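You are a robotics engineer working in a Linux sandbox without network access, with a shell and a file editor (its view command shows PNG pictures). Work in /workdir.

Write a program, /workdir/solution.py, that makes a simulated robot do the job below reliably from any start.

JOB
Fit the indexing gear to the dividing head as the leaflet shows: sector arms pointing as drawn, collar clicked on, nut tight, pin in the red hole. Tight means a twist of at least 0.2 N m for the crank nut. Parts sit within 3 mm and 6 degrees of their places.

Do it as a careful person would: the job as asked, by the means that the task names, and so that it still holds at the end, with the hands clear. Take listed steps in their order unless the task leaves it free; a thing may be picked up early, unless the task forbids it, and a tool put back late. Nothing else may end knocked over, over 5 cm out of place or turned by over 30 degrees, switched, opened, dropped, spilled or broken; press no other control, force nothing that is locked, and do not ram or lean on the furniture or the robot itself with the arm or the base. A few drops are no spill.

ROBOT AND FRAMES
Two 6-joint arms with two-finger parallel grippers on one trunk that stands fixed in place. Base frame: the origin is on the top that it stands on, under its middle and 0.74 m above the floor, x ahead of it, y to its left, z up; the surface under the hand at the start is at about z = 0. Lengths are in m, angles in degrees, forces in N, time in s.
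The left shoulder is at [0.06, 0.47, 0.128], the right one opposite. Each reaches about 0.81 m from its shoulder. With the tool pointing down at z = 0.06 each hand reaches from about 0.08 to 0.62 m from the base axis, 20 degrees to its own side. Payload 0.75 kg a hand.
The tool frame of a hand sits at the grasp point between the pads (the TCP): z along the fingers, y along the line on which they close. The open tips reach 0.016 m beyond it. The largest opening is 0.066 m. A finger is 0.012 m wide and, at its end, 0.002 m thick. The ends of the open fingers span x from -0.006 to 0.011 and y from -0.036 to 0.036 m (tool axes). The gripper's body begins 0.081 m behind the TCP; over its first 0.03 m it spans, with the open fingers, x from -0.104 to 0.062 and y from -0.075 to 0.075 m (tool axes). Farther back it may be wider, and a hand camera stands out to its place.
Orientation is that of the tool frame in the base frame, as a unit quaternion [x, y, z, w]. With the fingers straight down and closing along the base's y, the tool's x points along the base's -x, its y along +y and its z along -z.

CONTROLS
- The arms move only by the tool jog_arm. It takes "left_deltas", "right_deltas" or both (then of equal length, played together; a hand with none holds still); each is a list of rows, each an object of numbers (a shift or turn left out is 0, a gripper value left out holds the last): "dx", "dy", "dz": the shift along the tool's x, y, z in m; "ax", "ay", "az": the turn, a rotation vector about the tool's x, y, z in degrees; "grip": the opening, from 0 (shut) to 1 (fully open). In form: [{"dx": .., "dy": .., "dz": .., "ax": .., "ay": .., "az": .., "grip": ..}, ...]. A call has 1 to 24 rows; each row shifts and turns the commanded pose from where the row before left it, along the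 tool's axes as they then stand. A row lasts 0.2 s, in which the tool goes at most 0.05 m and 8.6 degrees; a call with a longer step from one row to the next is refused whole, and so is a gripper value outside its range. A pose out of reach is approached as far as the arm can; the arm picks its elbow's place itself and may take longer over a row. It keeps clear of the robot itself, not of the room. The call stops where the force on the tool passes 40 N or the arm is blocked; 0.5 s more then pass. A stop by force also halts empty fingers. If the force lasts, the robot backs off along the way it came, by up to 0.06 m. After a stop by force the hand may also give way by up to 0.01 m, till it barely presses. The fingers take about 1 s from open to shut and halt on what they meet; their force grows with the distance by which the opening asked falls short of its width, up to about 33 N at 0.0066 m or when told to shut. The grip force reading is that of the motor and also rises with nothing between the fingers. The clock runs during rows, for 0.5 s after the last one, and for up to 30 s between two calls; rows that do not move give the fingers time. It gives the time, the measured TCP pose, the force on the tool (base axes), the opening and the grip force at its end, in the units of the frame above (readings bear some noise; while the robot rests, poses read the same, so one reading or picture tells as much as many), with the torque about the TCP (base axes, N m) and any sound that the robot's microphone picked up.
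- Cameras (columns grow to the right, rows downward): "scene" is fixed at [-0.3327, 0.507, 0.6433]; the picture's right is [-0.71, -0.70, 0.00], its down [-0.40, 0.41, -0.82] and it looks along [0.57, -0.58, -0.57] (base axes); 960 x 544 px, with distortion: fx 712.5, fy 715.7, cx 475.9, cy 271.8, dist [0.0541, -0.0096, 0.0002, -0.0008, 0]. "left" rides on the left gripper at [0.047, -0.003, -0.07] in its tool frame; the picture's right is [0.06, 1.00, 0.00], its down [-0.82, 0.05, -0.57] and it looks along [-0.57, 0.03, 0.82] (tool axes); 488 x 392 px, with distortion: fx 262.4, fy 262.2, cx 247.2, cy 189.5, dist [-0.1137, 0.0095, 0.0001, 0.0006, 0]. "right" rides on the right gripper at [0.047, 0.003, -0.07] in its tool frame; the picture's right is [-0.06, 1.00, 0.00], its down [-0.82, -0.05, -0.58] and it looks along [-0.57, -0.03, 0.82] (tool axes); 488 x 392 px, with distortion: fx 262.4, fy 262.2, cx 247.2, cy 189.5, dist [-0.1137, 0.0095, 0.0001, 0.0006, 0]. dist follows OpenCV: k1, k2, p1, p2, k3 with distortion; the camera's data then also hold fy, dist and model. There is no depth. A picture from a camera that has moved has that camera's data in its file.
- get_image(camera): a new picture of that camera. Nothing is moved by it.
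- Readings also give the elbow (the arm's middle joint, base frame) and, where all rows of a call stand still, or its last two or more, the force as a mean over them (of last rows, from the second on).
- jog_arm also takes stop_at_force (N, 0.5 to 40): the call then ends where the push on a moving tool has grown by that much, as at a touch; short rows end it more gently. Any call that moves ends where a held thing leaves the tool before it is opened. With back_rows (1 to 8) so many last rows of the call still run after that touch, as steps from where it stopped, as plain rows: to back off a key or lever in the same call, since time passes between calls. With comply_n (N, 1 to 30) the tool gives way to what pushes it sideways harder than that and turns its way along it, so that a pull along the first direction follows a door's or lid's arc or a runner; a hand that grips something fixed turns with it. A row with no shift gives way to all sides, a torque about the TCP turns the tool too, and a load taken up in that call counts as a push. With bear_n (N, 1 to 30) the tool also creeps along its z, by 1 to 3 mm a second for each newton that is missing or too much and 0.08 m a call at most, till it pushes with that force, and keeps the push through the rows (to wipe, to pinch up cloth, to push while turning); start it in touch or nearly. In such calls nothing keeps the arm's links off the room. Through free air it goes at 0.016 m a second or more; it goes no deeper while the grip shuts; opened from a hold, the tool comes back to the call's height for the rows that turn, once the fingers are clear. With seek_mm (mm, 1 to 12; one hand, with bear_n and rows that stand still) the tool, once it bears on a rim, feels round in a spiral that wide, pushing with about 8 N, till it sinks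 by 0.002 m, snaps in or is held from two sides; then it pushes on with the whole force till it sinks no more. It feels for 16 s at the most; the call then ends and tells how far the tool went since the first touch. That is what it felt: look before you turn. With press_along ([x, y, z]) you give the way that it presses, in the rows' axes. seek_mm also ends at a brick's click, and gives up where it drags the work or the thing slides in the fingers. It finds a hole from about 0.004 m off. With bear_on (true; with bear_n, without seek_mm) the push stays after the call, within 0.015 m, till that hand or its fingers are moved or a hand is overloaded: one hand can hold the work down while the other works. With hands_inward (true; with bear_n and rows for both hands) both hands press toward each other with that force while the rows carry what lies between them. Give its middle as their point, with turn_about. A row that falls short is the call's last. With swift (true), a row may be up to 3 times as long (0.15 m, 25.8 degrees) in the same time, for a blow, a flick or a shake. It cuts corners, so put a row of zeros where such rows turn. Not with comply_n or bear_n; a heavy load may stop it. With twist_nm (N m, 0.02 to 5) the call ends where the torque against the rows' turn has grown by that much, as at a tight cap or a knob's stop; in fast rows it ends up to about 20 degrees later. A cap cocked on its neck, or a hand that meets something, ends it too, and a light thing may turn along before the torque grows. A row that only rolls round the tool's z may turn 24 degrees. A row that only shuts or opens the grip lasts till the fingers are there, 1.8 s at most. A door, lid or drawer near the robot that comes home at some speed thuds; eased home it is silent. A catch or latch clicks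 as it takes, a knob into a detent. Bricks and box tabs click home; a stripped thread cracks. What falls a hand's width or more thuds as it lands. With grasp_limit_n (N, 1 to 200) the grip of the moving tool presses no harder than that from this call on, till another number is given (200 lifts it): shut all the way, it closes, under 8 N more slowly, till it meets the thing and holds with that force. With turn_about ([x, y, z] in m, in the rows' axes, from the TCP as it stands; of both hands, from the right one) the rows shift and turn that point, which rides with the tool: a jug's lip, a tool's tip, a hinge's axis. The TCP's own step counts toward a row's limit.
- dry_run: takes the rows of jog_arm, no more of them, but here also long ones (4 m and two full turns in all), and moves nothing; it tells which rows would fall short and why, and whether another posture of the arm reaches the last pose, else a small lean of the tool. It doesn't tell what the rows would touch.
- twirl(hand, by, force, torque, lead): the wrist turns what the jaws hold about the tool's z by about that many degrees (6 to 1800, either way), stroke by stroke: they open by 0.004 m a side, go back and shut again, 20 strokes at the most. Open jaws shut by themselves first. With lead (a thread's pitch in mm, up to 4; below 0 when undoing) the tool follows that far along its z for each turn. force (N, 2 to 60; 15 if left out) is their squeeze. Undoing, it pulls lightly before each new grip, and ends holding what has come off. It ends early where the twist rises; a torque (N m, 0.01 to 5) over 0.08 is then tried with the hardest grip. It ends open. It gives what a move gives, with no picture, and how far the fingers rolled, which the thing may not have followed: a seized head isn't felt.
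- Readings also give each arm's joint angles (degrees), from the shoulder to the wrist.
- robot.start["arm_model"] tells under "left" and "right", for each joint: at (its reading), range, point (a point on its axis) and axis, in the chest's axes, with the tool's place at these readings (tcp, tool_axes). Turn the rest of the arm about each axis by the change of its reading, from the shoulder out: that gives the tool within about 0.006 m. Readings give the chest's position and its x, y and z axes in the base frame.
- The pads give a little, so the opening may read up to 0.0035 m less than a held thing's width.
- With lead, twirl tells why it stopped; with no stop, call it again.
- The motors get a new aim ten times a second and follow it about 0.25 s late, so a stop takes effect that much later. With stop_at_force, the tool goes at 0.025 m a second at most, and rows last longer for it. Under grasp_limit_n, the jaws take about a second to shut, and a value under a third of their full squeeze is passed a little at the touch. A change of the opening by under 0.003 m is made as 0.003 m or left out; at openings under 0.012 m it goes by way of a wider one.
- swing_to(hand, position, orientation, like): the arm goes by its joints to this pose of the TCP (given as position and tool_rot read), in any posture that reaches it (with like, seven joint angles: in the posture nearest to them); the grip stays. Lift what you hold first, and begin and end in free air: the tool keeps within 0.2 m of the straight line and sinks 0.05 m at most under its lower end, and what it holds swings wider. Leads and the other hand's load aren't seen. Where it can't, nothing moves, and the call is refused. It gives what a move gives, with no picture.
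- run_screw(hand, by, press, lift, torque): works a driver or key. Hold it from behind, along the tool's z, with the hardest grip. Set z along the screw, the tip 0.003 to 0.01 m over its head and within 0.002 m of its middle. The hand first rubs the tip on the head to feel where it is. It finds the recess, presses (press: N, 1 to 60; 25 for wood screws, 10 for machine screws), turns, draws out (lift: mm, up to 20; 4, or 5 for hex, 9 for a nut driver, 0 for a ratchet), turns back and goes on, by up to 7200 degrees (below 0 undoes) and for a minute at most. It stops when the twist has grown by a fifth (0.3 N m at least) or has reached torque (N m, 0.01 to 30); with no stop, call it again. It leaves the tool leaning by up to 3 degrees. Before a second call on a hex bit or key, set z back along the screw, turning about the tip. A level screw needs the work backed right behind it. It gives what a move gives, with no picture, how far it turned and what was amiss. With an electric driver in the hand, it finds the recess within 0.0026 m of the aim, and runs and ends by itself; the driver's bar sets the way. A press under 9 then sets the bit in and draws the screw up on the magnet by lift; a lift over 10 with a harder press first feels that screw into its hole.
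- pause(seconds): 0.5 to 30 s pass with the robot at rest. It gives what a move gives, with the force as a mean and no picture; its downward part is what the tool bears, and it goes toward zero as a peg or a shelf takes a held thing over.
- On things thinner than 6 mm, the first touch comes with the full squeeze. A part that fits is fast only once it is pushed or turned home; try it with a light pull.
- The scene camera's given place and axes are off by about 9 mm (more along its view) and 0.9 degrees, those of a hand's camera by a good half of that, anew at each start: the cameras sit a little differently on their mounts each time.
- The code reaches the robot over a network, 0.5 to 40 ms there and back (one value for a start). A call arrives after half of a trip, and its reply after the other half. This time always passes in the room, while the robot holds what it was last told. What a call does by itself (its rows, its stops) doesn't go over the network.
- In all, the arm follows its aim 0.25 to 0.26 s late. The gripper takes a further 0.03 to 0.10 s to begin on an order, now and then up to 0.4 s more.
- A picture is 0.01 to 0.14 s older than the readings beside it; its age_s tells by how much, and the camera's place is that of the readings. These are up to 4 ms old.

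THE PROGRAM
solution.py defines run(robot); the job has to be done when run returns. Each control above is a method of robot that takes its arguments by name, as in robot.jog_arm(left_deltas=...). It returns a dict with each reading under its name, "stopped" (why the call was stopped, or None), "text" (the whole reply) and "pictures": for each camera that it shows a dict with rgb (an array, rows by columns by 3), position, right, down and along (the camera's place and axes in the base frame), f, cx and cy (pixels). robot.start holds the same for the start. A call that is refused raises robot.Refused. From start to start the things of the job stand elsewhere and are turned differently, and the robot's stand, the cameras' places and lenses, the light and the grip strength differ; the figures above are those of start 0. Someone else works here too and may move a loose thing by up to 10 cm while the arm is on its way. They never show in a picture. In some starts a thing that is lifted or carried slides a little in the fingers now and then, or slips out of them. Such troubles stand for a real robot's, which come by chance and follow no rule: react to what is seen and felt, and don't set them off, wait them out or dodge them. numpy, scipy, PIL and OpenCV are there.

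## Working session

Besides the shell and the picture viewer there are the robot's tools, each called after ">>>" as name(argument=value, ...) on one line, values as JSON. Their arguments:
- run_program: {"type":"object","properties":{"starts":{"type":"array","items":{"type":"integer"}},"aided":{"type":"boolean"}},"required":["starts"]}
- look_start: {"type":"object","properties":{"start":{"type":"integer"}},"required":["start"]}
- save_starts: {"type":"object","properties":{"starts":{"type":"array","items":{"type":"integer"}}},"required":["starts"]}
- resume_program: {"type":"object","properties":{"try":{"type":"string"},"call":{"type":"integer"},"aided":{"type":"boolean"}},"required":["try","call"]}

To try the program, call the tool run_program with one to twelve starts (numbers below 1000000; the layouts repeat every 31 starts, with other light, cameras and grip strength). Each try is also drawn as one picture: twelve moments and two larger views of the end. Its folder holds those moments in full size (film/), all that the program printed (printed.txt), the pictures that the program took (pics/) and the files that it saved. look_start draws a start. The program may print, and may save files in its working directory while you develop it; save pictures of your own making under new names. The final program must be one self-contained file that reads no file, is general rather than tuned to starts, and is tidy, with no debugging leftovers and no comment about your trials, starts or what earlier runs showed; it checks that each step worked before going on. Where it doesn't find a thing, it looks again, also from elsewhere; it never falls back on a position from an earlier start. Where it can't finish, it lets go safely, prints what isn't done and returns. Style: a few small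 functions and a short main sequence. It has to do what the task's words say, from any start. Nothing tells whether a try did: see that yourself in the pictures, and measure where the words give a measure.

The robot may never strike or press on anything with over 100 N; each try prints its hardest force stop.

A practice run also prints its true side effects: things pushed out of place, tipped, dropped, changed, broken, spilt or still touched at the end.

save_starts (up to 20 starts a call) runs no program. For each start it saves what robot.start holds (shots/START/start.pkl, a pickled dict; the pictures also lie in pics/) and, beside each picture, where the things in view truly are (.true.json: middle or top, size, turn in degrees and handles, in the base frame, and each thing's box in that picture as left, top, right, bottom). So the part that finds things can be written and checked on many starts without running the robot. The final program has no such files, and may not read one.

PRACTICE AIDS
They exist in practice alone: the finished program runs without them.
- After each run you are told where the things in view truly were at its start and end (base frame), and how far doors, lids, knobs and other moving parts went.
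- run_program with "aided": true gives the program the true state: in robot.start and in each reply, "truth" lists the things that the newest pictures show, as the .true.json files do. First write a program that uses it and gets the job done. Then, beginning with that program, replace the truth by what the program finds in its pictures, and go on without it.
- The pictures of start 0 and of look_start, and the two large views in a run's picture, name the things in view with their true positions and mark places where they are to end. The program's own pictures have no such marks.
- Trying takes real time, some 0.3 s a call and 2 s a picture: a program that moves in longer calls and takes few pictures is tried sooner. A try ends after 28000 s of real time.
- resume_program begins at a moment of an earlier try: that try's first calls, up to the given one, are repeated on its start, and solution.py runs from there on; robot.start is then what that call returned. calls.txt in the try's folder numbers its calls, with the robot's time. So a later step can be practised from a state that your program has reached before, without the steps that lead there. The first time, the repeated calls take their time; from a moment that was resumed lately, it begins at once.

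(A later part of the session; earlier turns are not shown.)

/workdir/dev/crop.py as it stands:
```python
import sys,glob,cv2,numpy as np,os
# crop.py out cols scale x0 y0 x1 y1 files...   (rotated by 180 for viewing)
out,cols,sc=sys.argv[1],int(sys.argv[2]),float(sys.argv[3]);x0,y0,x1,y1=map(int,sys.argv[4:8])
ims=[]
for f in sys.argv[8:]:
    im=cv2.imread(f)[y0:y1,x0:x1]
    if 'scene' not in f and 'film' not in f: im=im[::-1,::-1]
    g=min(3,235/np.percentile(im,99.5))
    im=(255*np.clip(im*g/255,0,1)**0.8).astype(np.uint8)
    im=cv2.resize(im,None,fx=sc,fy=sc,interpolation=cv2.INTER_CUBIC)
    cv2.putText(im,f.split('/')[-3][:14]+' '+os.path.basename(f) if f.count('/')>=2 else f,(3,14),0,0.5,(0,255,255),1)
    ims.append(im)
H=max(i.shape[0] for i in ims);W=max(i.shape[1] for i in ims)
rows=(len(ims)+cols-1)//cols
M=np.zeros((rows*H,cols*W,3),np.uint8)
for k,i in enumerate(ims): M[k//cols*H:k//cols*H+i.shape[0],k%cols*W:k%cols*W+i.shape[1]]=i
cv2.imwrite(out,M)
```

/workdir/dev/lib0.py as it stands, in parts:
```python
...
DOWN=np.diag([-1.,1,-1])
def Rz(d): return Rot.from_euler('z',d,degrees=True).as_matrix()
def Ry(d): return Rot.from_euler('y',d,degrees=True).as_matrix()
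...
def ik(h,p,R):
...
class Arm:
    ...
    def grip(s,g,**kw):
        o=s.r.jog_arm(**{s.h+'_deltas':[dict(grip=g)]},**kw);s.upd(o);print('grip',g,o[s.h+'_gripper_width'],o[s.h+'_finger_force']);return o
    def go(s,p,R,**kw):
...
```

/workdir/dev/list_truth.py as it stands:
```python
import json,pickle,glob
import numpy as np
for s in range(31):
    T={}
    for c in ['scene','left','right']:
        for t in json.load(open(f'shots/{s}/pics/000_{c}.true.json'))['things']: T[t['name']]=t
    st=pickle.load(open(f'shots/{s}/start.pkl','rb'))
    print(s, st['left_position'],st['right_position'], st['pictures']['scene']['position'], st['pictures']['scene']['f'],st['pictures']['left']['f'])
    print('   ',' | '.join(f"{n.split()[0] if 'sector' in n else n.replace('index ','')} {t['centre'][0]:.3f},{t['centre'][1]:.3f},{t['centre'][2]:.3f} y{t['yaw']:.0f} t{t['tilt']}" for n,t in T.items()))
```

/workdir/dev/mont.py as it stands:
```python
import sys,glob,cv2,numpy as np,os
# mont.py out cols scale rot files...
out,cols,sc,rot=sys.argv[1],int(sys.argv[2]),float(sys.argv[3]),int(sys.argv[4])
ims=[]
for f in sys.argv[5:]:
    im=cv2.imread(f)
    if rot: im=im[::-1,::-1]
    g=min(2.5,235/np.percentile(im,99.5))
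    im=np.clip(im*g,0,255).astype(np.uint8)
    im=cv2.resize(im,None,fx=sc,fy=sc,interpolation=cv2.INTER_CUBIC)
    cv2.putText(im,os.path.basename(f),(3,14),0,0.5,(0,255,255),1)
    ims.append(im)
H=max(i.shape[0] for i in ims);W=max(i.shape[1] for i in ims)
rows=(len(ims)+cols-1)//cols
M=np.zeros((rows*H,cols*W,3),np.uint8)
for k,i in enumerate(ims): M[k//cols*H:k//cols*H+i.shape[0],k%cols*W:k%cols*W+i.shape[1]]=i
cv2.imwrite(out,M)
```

View /workdir/dev/a.png

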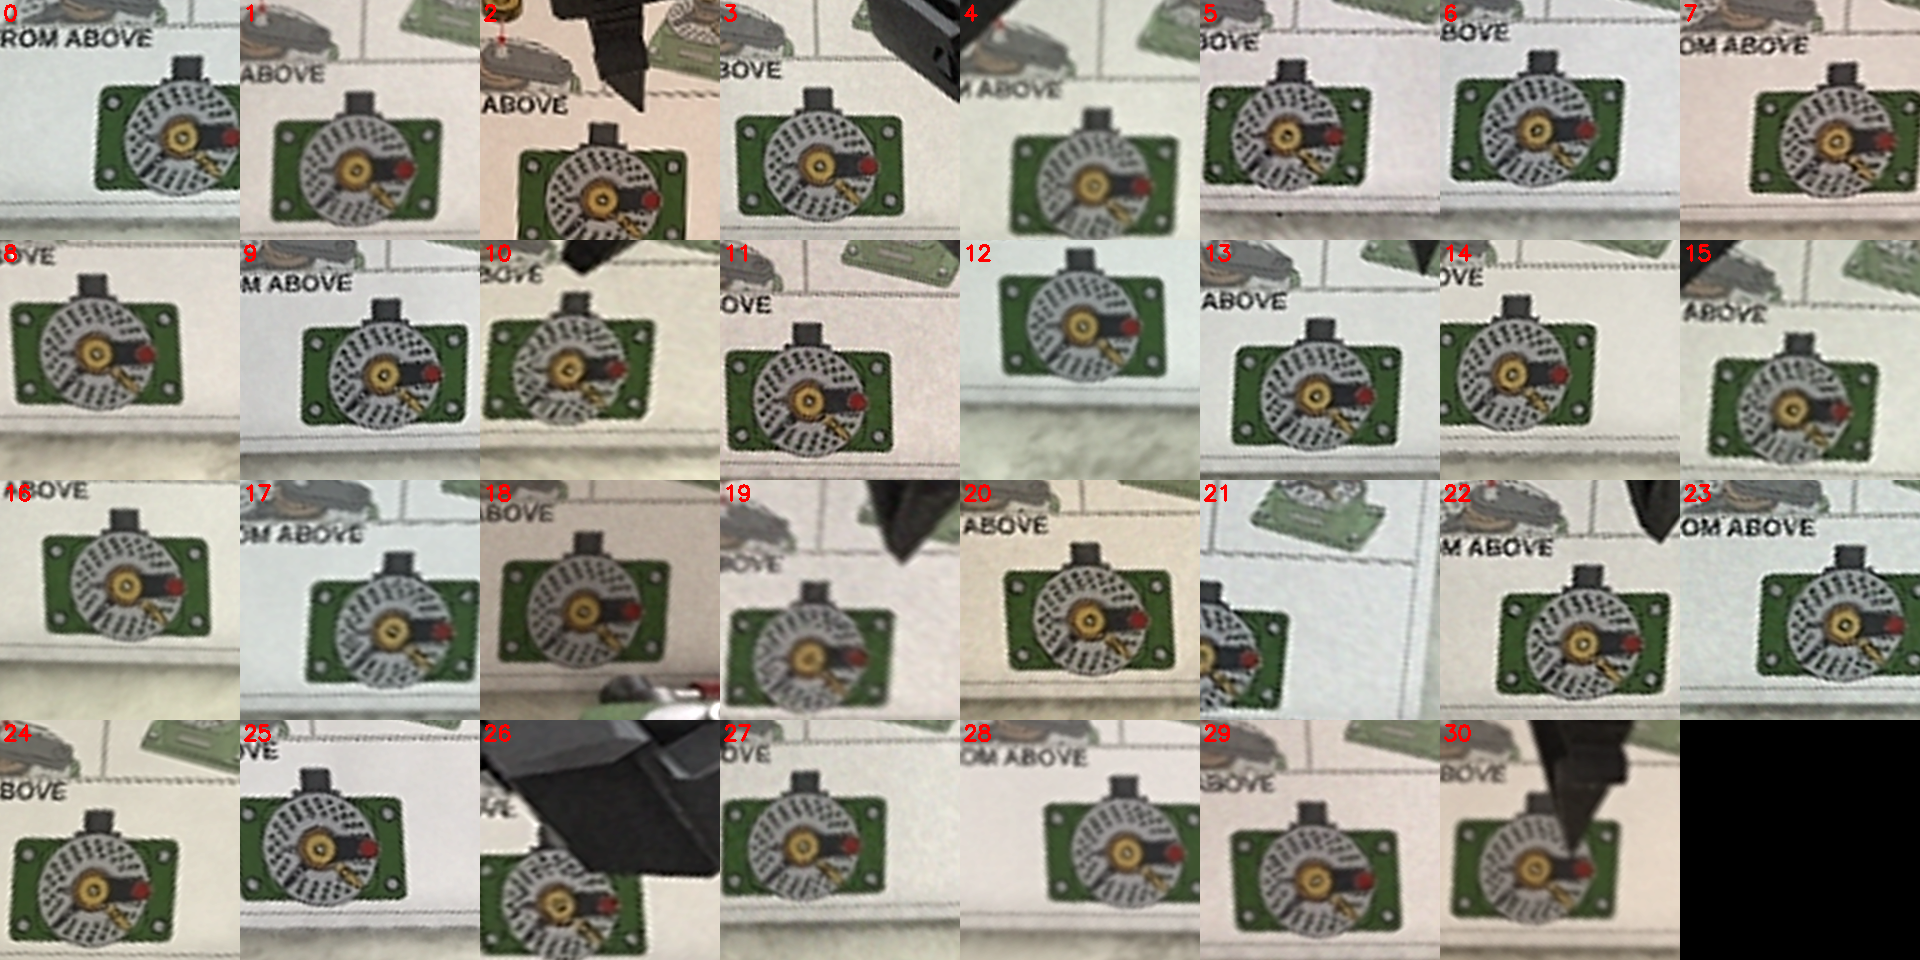

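View /workdir/dev/b.png

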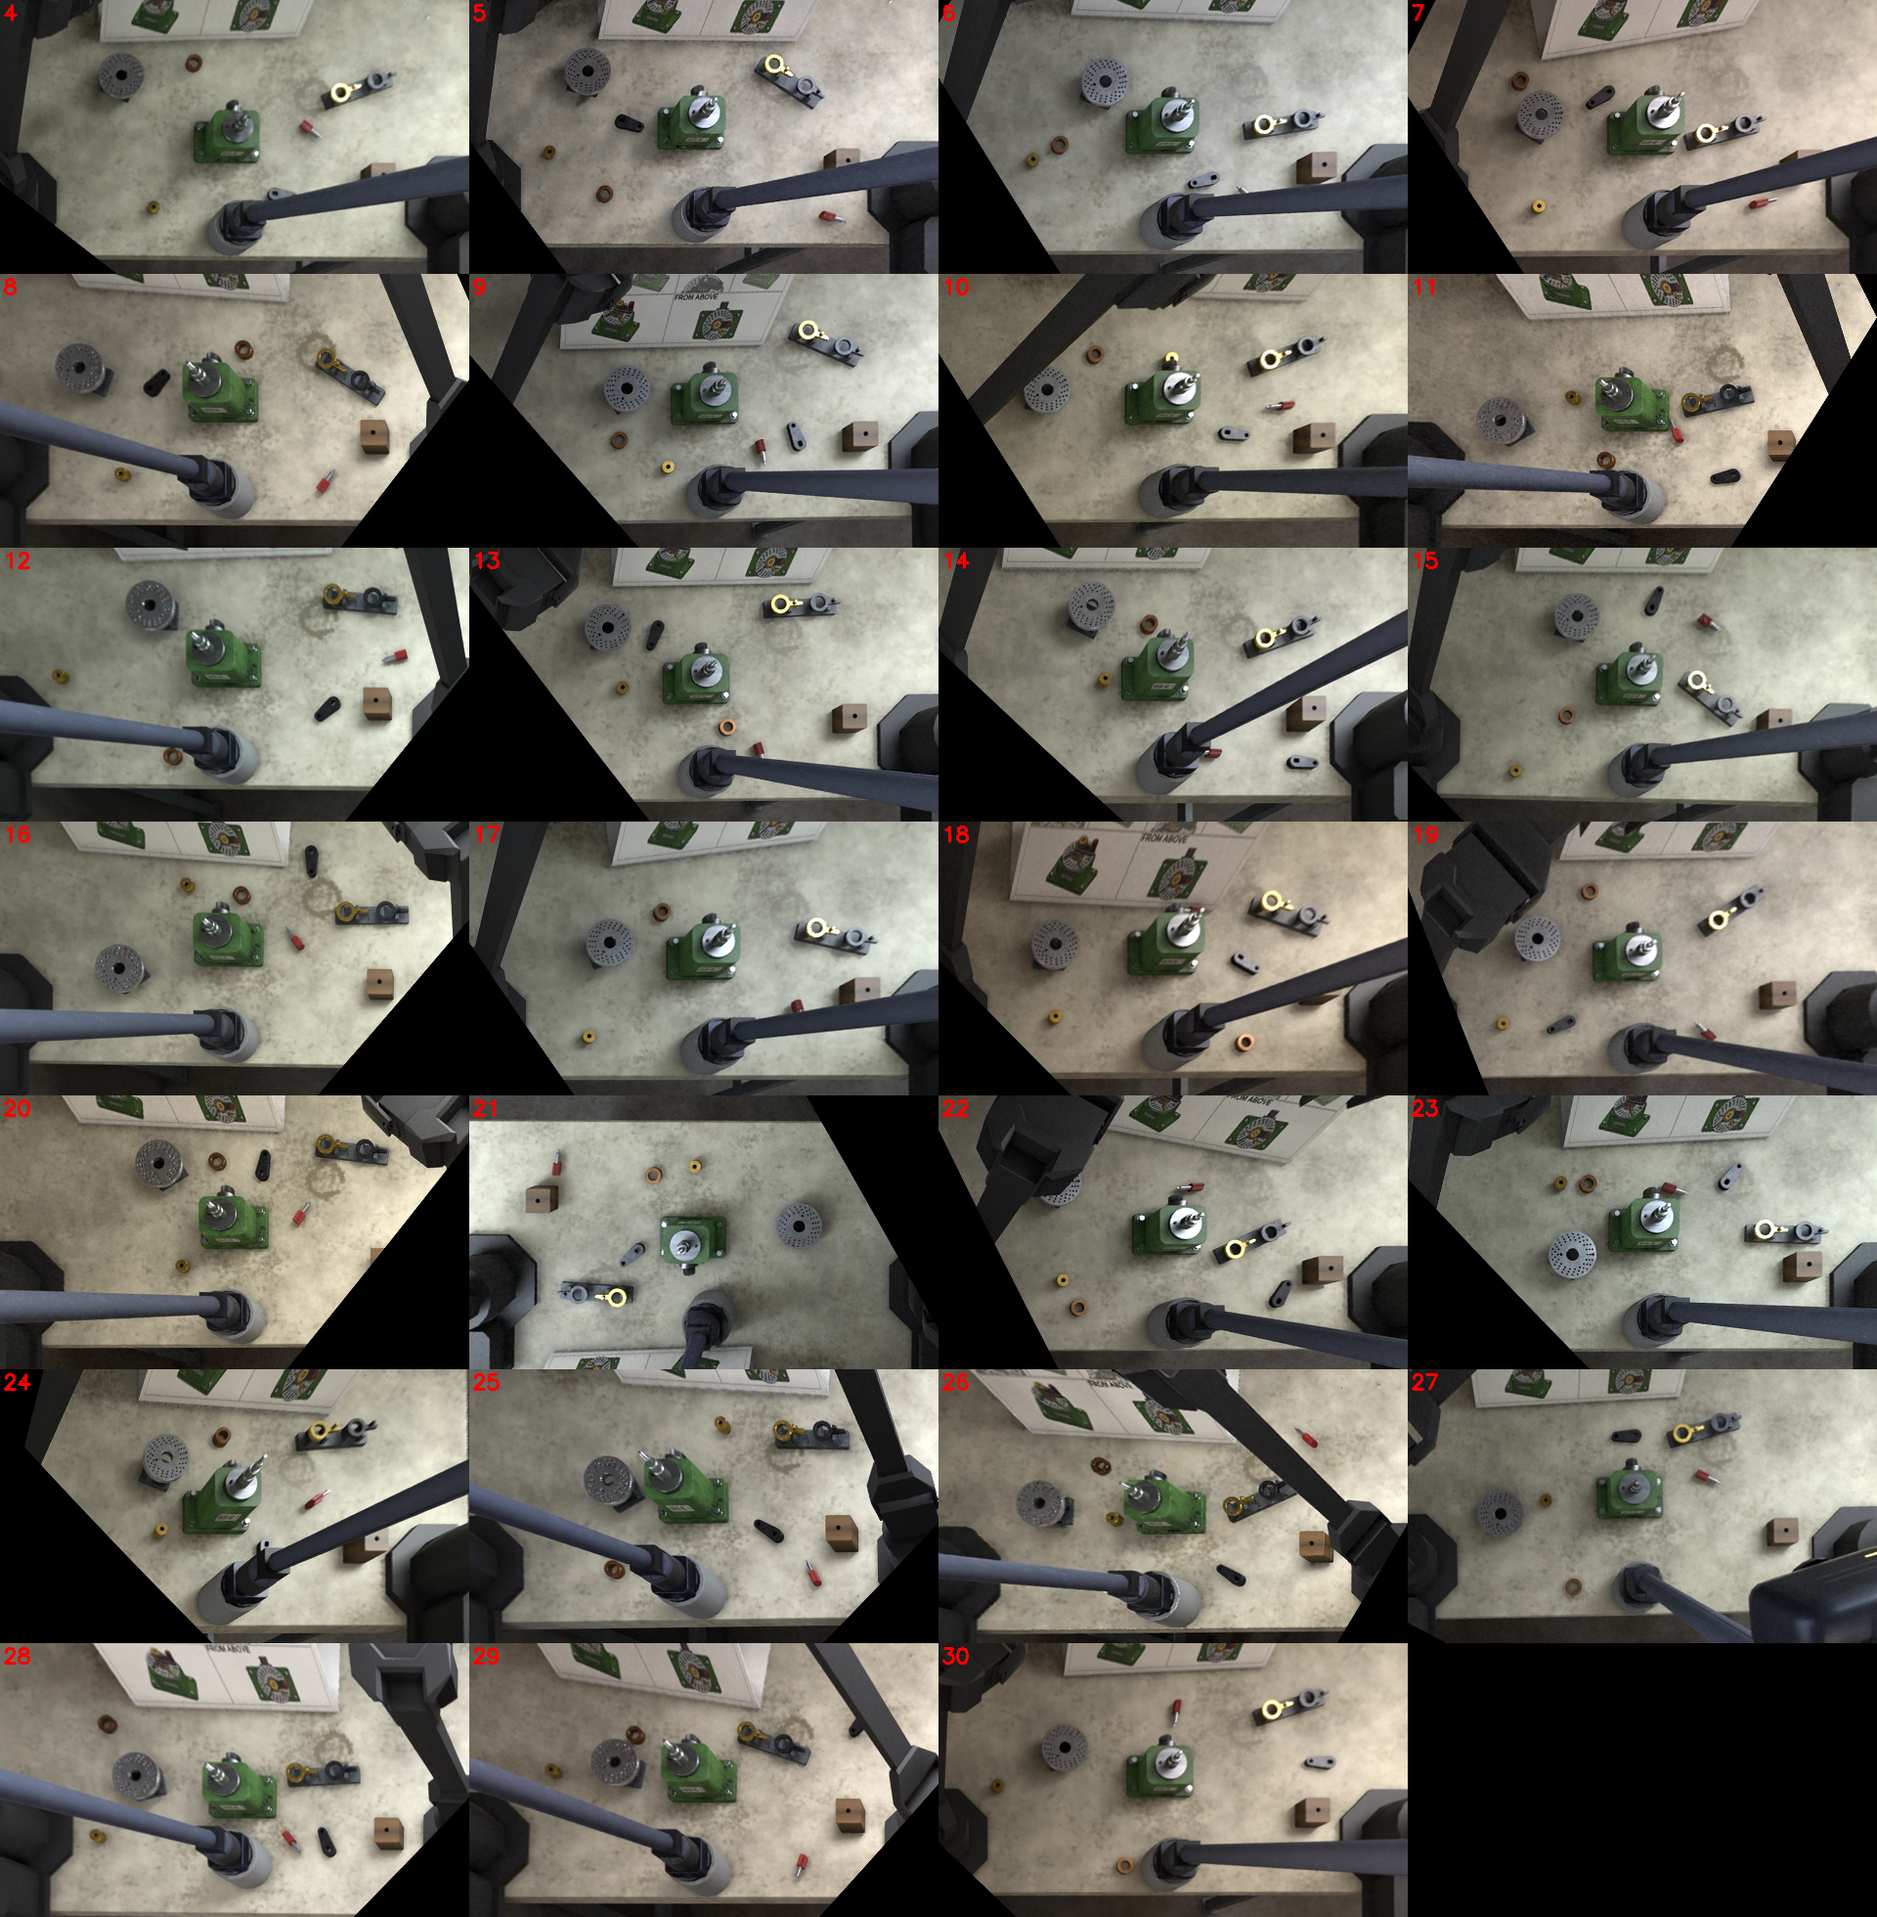

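```bash
cd /workdir
cp dev/lib0.py solution.py; cat >> solution.py <<'E'
def run(robot):
    global print
    pr=print
    print=lambda *a,**k:None
    L=Arm(robot,'left');R=Arm(robot,'right')
    log=[]
    def snap(A,tag):
        o=robot.get_image(camera=A.h)
        log.append(dict(h=A.h,tag=tag,pic=o['pictures'][A.h],read={k:v for k,v in A.o.items() if k not in('pictures',)},cp=A.cp,cR=A.cR))
    rng=np.random.default_rng(1)
    R.go([0.3,-0.35,0.25],DOWN)
    for A,sg in((L,1),(R,-1)):
        A.go([0.28,sg*0.2,0.2],DOWN)
        for g in (1,0.6,0.3,0,1):
            A.grip(g);snap(A,'grip')
        poses=[]
        while len(poses)<26:
            p=np.array([rng.uniform(0.02,0.33),sg*rng.uniform(-0.05,0.33),rng.uniform(0.08,0.2)])
            if np.hypot(p[0],p[1])<0.2 or (np.hypot(p[0]-0.18,p[1])<0.15 and p[2]<0.15) or np.hypot(p[0]-0.06,p[1]-sg*0.47)<0.22: continue
            yaw=-sg*rng.uniform(-60,150)
            Rm=Rot.from_rotvec([*rng.normal(0,0.1,2),0]).as_matrix()@Rz(yaw)@DOWN
            q=ik(A.h,p,Rm)
            if q is None or q[3]<35 or q[5]>118 or abs(q[6])>160: continue
            poses.append((-sg*yaw,p,Rm))
        poses.sort(key=lambda t:t[0])
        for _,p,Rm in poses:
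            if min(p[2],A.cp[2])<0.15:
                A.go([*A.cp[:2],0.16],A.cR);A.go([*p[:2],0.16],Rm)
            A.go(p,Rm);snap(A,'rand')
        A.go([0.22,sg*0.1,0.18],A.cR)
        for yaw,tilt,dist in[(150,0,0.15),(120,10,0.13),(90,35,0.13),(90,0,0.13),(80,-25,0.15),(50,20,0.13),(30,0,0.13),(0,0,0.13),(0,-20,0.15),(-40,0,0.14),(-70,0,0.14)]:
            Rm=Rz(-sg*yaw)@Ry(-tilt)@DOWN
            c=np.array([0.185,0.005,0.09])-dist*(Rm@np.array([-0.57,0,0.82]))
            p=c-Rm@np.array([0.047,0,-0.07]);p[2]=max(p[2],0.13)
            if A.go(p,Rm): snap(A,'head')
        A.go([0.22,sg*0.1,0.2],DOWN)
        A.go([0.3,sg*0.35,0.25],DOWN)
    log.append(dict(h='scene',tag='scene',pic=robot.get_image(camera='scene')['pictures']['scene']))
    pickle.dump(log,open('log.pkl','wb'))
E
```

```text
(no output)
```

>>> run_program(starts=[0,4,6], aided=true)

```text
start 0: the program ran to its end; ended at 198 s after 254 calls; force stops 0; side effects: none; picture: runs/006_start0/film.png
truly, at the start (base frame, m): index plate middle [0.275, 0.201, 0.027], turned -17.0 degrees; gold sector arm middle [0.323, -0.137, 0.022], turned -106.0 degrees; black sector arm middle [0.301, -0.214, 0.022], turned -106.0 degrees; index crank middle [0.345, 0.005, 0.004], turned 87.0 degrees; index pin middle [0.107, -0.005, 0.008], turned -148.0 degrees; spring collar middle [0.175, 0.25, 0.004], turned 20.0 degrees; crank nut middle [0.08, 0.123, 0.007], turned -113.0 degrees; arm rest middle [0.313, -0.172, 0.008], turned -106.0 degrees; disc rest middle [0.275, 0.201, 0.012], turned -52.0 degrees; leaflet middle [0.522, 0.043, 0.133], turned -88.0 degrees; pin block middle [0.11, -0.3, 0.015], turned -90.0 degrees
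truly, at the end (base frame, m): index plate middle [0.275, 0.201, 0.027], turned -17.0 degrees; gold sector arm middle [0.323, -0.137, 0.022], turned -106.0 degrees; black sector arm middle [0.301, -0.214, 0.022], turned -106.0 degrees; index crank middle [0.345, 0.005, 0.004], turned 87.0 degrees; index pin middle [0.107, -0.005, 0.008], turned -148.0 degrees; spring collar middle [0.175, 0.25, 0.004], turned 20.0 degrees; crank nut middle [0.08, 0.123, 0.007], turned -113.0 degrees; disc rest middle [0.275, 0.201, 0.012], turned -52.0 degrees; arm rest middle [0.313, -0.172, 0.008], turned -106.0 degrees; pin block middle [0.11, -0.3, 0.015], turned -90.0 degrees; leaflet middle [0.522, 0.043, 0.133], turned -88.0 degrees

start 4: the program ran to its end; ended at 196 s after 254 calls; force stops 0; side effects: none; picture: runs/006_start4/film.png
truly, at the start (base frame, m): index plate middle [0.314, 0.237, 0.027], turned -79.0 degrees; gold sector arm middle [0.291, -0.232, 0.022], turned -70.0 degrees; black sector arm middle [0.319, -0.307, 0.022], turned -70.0 degrees; index crank middle [0.078, -0.108, 0.004], turned -99.0 degrees; index pin middle [0.214, -0.167, 0.008], turned 141.0 degrees; spring collar middle [0.359, 0.08, 0.004], turned 15.0 degrees; crank nut middle [0.048, 0.165, 0.007], turned -54.0 degrees; leaflet middle [0.505, 0.073, 0.133], turned -88.0 degrees; disc rest middle [0.314, 0.237, 0.012], turned -114.0 degrees; arm rest middle [0.304, -0.266, 0.008], turned -70.0 degrees; pin block middle [0.11, -0.3, 0.015], turned -90.0 degrees
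truly, at the end (base frame, m): index plate middle [0.314, 0.237, 0.027], turned -79.0 degrees; gold sector arm middle [0.291, -0.232, 0.022], turned -70.0 degrees; black sector arm middle [0.319, -0.307, 0.022], turned -70.0 degrees; index crank middle [0.078, -0.108, 0.004], turned -99.0 degrees; index pin middle [0.214, -0.167, 0.008], turned 141.0 degrees; spring collar middle [0.359, 0.08, 0.004], turned 15.0 degrees; crank nut middle [0.048, 0.165, 0.007], turned -54.0 degrees; arm rest middle [0.304, -0.266, 0.008], turned -70.0 degrees; disc rest middle [0.314, 0.237, 0.012], turned -114.0 degrees; pin block middle [0.11, -0.3, 0.015], turned -90.0 degrees; leaflet middle [0.505, 0.073, 0.133], turned -88.0 degrees

start 6: the program ran to its end; ended at 196 s after 254 calls; force stops 0; side effects: none; picture: runs/006_start6/film.png
truly, at the start (base frame, m): index plate middle [0.275, 0.133, 0.027], turned -76.0 degrees; gold sector arm middle [0.197, -0.203, 0.022], turned -81.0 degrees; black sector arm middle [0.209, -0.282, 0.022], turned -81.0 degrees; index crank middle [0.091, -0.081, 0.004], turned 105.0 degrees; index pin middle [0.061, -0.167, 0.008], turned -38.0 degrees; spring collar middle [0.165, 0.215, 0.004], turned -91.0 degrees; crank nut middle [0.132, 0.272, 0.007], turned 67.0 degrees; disc rest middle [0.275, 0.133, 0.012], turned -111.0 degrees; arm rest middle [0.203, -0.239, 0.008], turned -81.0 degrees; leaflet middle [0.515, -0.021, 0.133], turned -92.0 degrees; pin block middle [0.11, -0.3, 0.015], turned -90.0 degrees
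truly, at the end (base frame, m): index plate middle [0.275, 0.133, 0.027], turned -76.0 degrees; gold sector arm middle [0.197, -0.203, 0.022], turned -81.0 degrees; black sector arm middle [0.209, -0.282, 0.022], turned -81.0 degrees; index crank middle [0.091, -0.081, 0.004], turned 105.0 degrees; index pin middle [0.061, -0.167, 0.008], turned -38.0 degrees; spring collar middle [0.165, 0.215, 0.004], turned -91.0 degrees; crank nut middle [0.132, 0.272, 0.007], turned 67.0 degrees; arm rest middle [0.203, -0.239, 0.008], turned -81.0 degrees; pin block middle [0.11, -0.3, 0.015], turned -90.0 degrees; disc rest middle [0.275, 0.133, 0.012], turned -111.0 degrees; leaflet middle [0.515, -0.021, 0.133], turned -92.0 degrees
```

```bash
cd /workdir; ls runs runs/006*
```

```text
runs:
003_start21
004_start0
005_start0
006_start0
006_start4
006_start6

runs/006_start0:
calls.txt
film
film.png
log.pkl
pics
printed.txt
solution.py

runs/006_start4:
calls.txt
film
film.png
log.pkl
pics
printed.txt
solution.py

runs/006_start6:
calls.txt
film
film.png
log.pkl
pics
printed.txt
solution.py
```

```bash
cd /workdir && cat > dev/v.py <<'E'
import numpy as np,cv2,pickle
def show(ims,out='dev/a.png',cols=4,sc=1,rot=False,labels=None,norm=True):
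    o=[]
    for k,im in enumerate(ims):
        if im.ndim==2: im=np.dstack([im]*3)
        if rot: im=im[::-1,::-1]
        if norm:
            g=min(3,235/max(1,np.percentile(im,99.5)));im=(255*np.clip(im*g/255,0,1)**0.85)
        im=np.ascontiguousarray(np.clip(im,0,255).astype(np.uint8))
        if sc!=1: im=cv2.resize(im,None,fx=sc,fy=sc,interpolation=cv2.INTER_CUBIC if sc>1 else cv2.INTER_AREA)
        cv2.putText(im,str(labels[k] if labels is not None else k),(3,14),0,0.5,(255,255,0),1);o.append(im)
    H=max(i.shape[0] for i in o);W=max(i.shape[1] for i in o);cols=min(cols,len(o))
    M=np.zeros(((len(o)+cols-1)//cols*H,cols*W,3),np.uint8)
    for k,i in enumerate(o): M[k//cols*H:k//cols*H+i.shape[0],k%cols*W:k%cols*W+i.shape[1]]=i
    cv2.imwrite(out,M[...,::-1])
E
cd /workdir && PYTHONPATH=dev python3 -c "
from v import *
log=pickle.load(open('runs/006_start6/log.pkl','rb'))
print([(i,l['h'][0],l['tag'][0]) for i,l in enumerate(log) if l['tag']!='rand'])
ids=[i for i,l in enumerate(log) if l['tag']=='head' and l['h']=='left']
show([log[i]['pic']['rgb'][50:290,130:370] for i in ids]+[log[2]['pic']['rgb'][50:290,130:370]],cols=4,sc=2,rot=True,labels=ids+[2])
"
```

```text
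Traceback (most recent call last):
  File "<string>", line 2, in <module>
    from v import *
  File "/workdir/dev/v.py", line 1, in <module>
    import numpy as np,cv2,pickle
ModuleNotFoundError: No module named 'cv2'
```

View /workdir/dev/a.png

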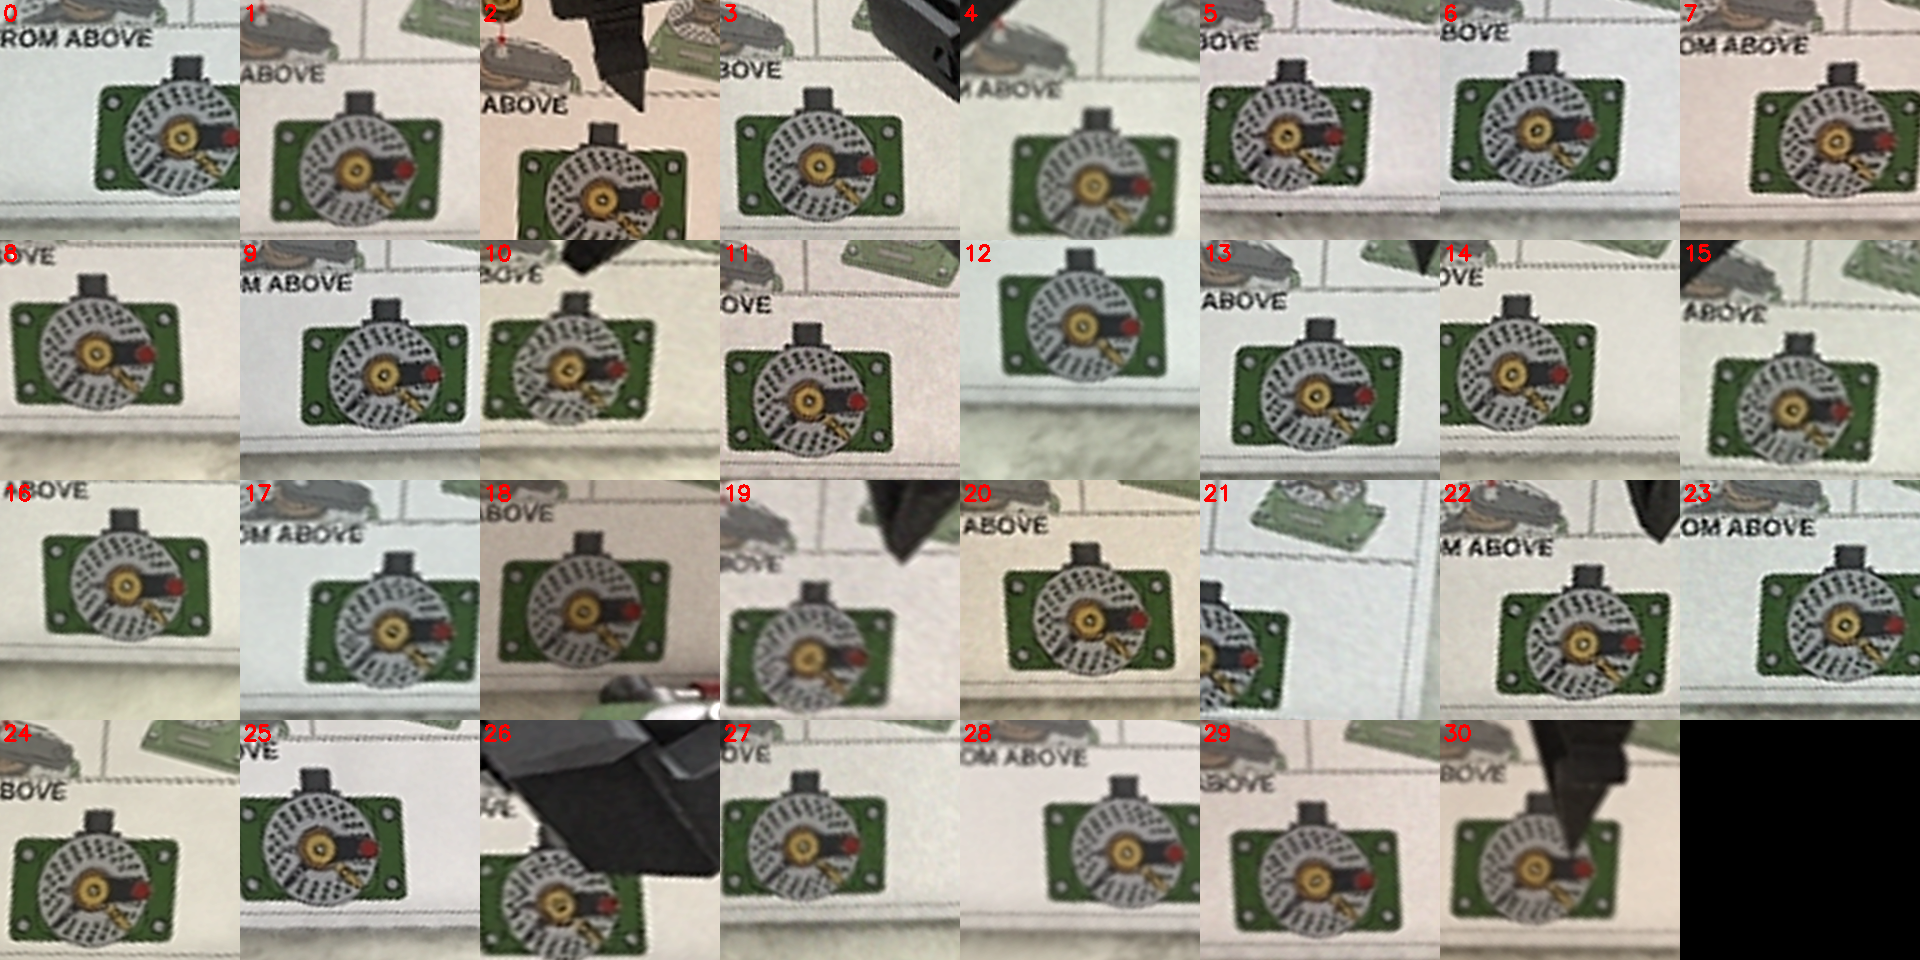

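```bash
cd /workdir && cat > py <<'E'
#!/bin/bash
PYTHONPATH=$PYTHONPATH:/workdir/dev:/workdir exec python3 "$@"
E
chmod +x py; rm dev/a.png; ./py -c "
from v import *
log=pickle.load(open('runs/006_start6/log.pkl','rb'))
print([(i,l['h'][0],l['tag'][0]) for i,l in enumerate(log) if l['tag']!='rand'])
ids=[i for i,l in enumerate(log) if l['tag']=='head' and l['h']=='left']
show([log[i]['pic']['rgb'][50:290,130:370] for i in ids]+[log[2]['pic']['rgb'][50:290,130:370]],cols=4,sc=2,rot=True,labels=ids+[2])
"
```

```text
[(0, 'l', 'g'), (1, 'l', 'g'), (2, 'l', 'g'), (3, 'l', 'g'), (4, 'l', 'g'), (31, 'l', 'h'), (32, 'l', 'h'), (33, 'l', 'h'), (34, 'l', 'h'), (35, 'l', 'h'), (36, 'l', 'h'), (37, 'l', 'h'), (38, 'l', 'h'), (39, 'l', 'h'), (40, 'l', 'h'), (41, 'l', 'h'), (42, 'r', 'g'), (43, 'r', 'g'), (44, 'r', 'g'), (45, 'r', 'g'), (46, 'r', 'g'), (73, 'r', 'h'), (74, 'r', 'h'), (75, 'r', 'h'), (76, 'r', 'h'), (77, 'r', 'h'), (78, 'r', 'h'), (79, 'r', 'h'), (80, 'r', 'h'), (81, 'r', 'h'), (82, 'r', 'h'), (83, 's', 's')]
```

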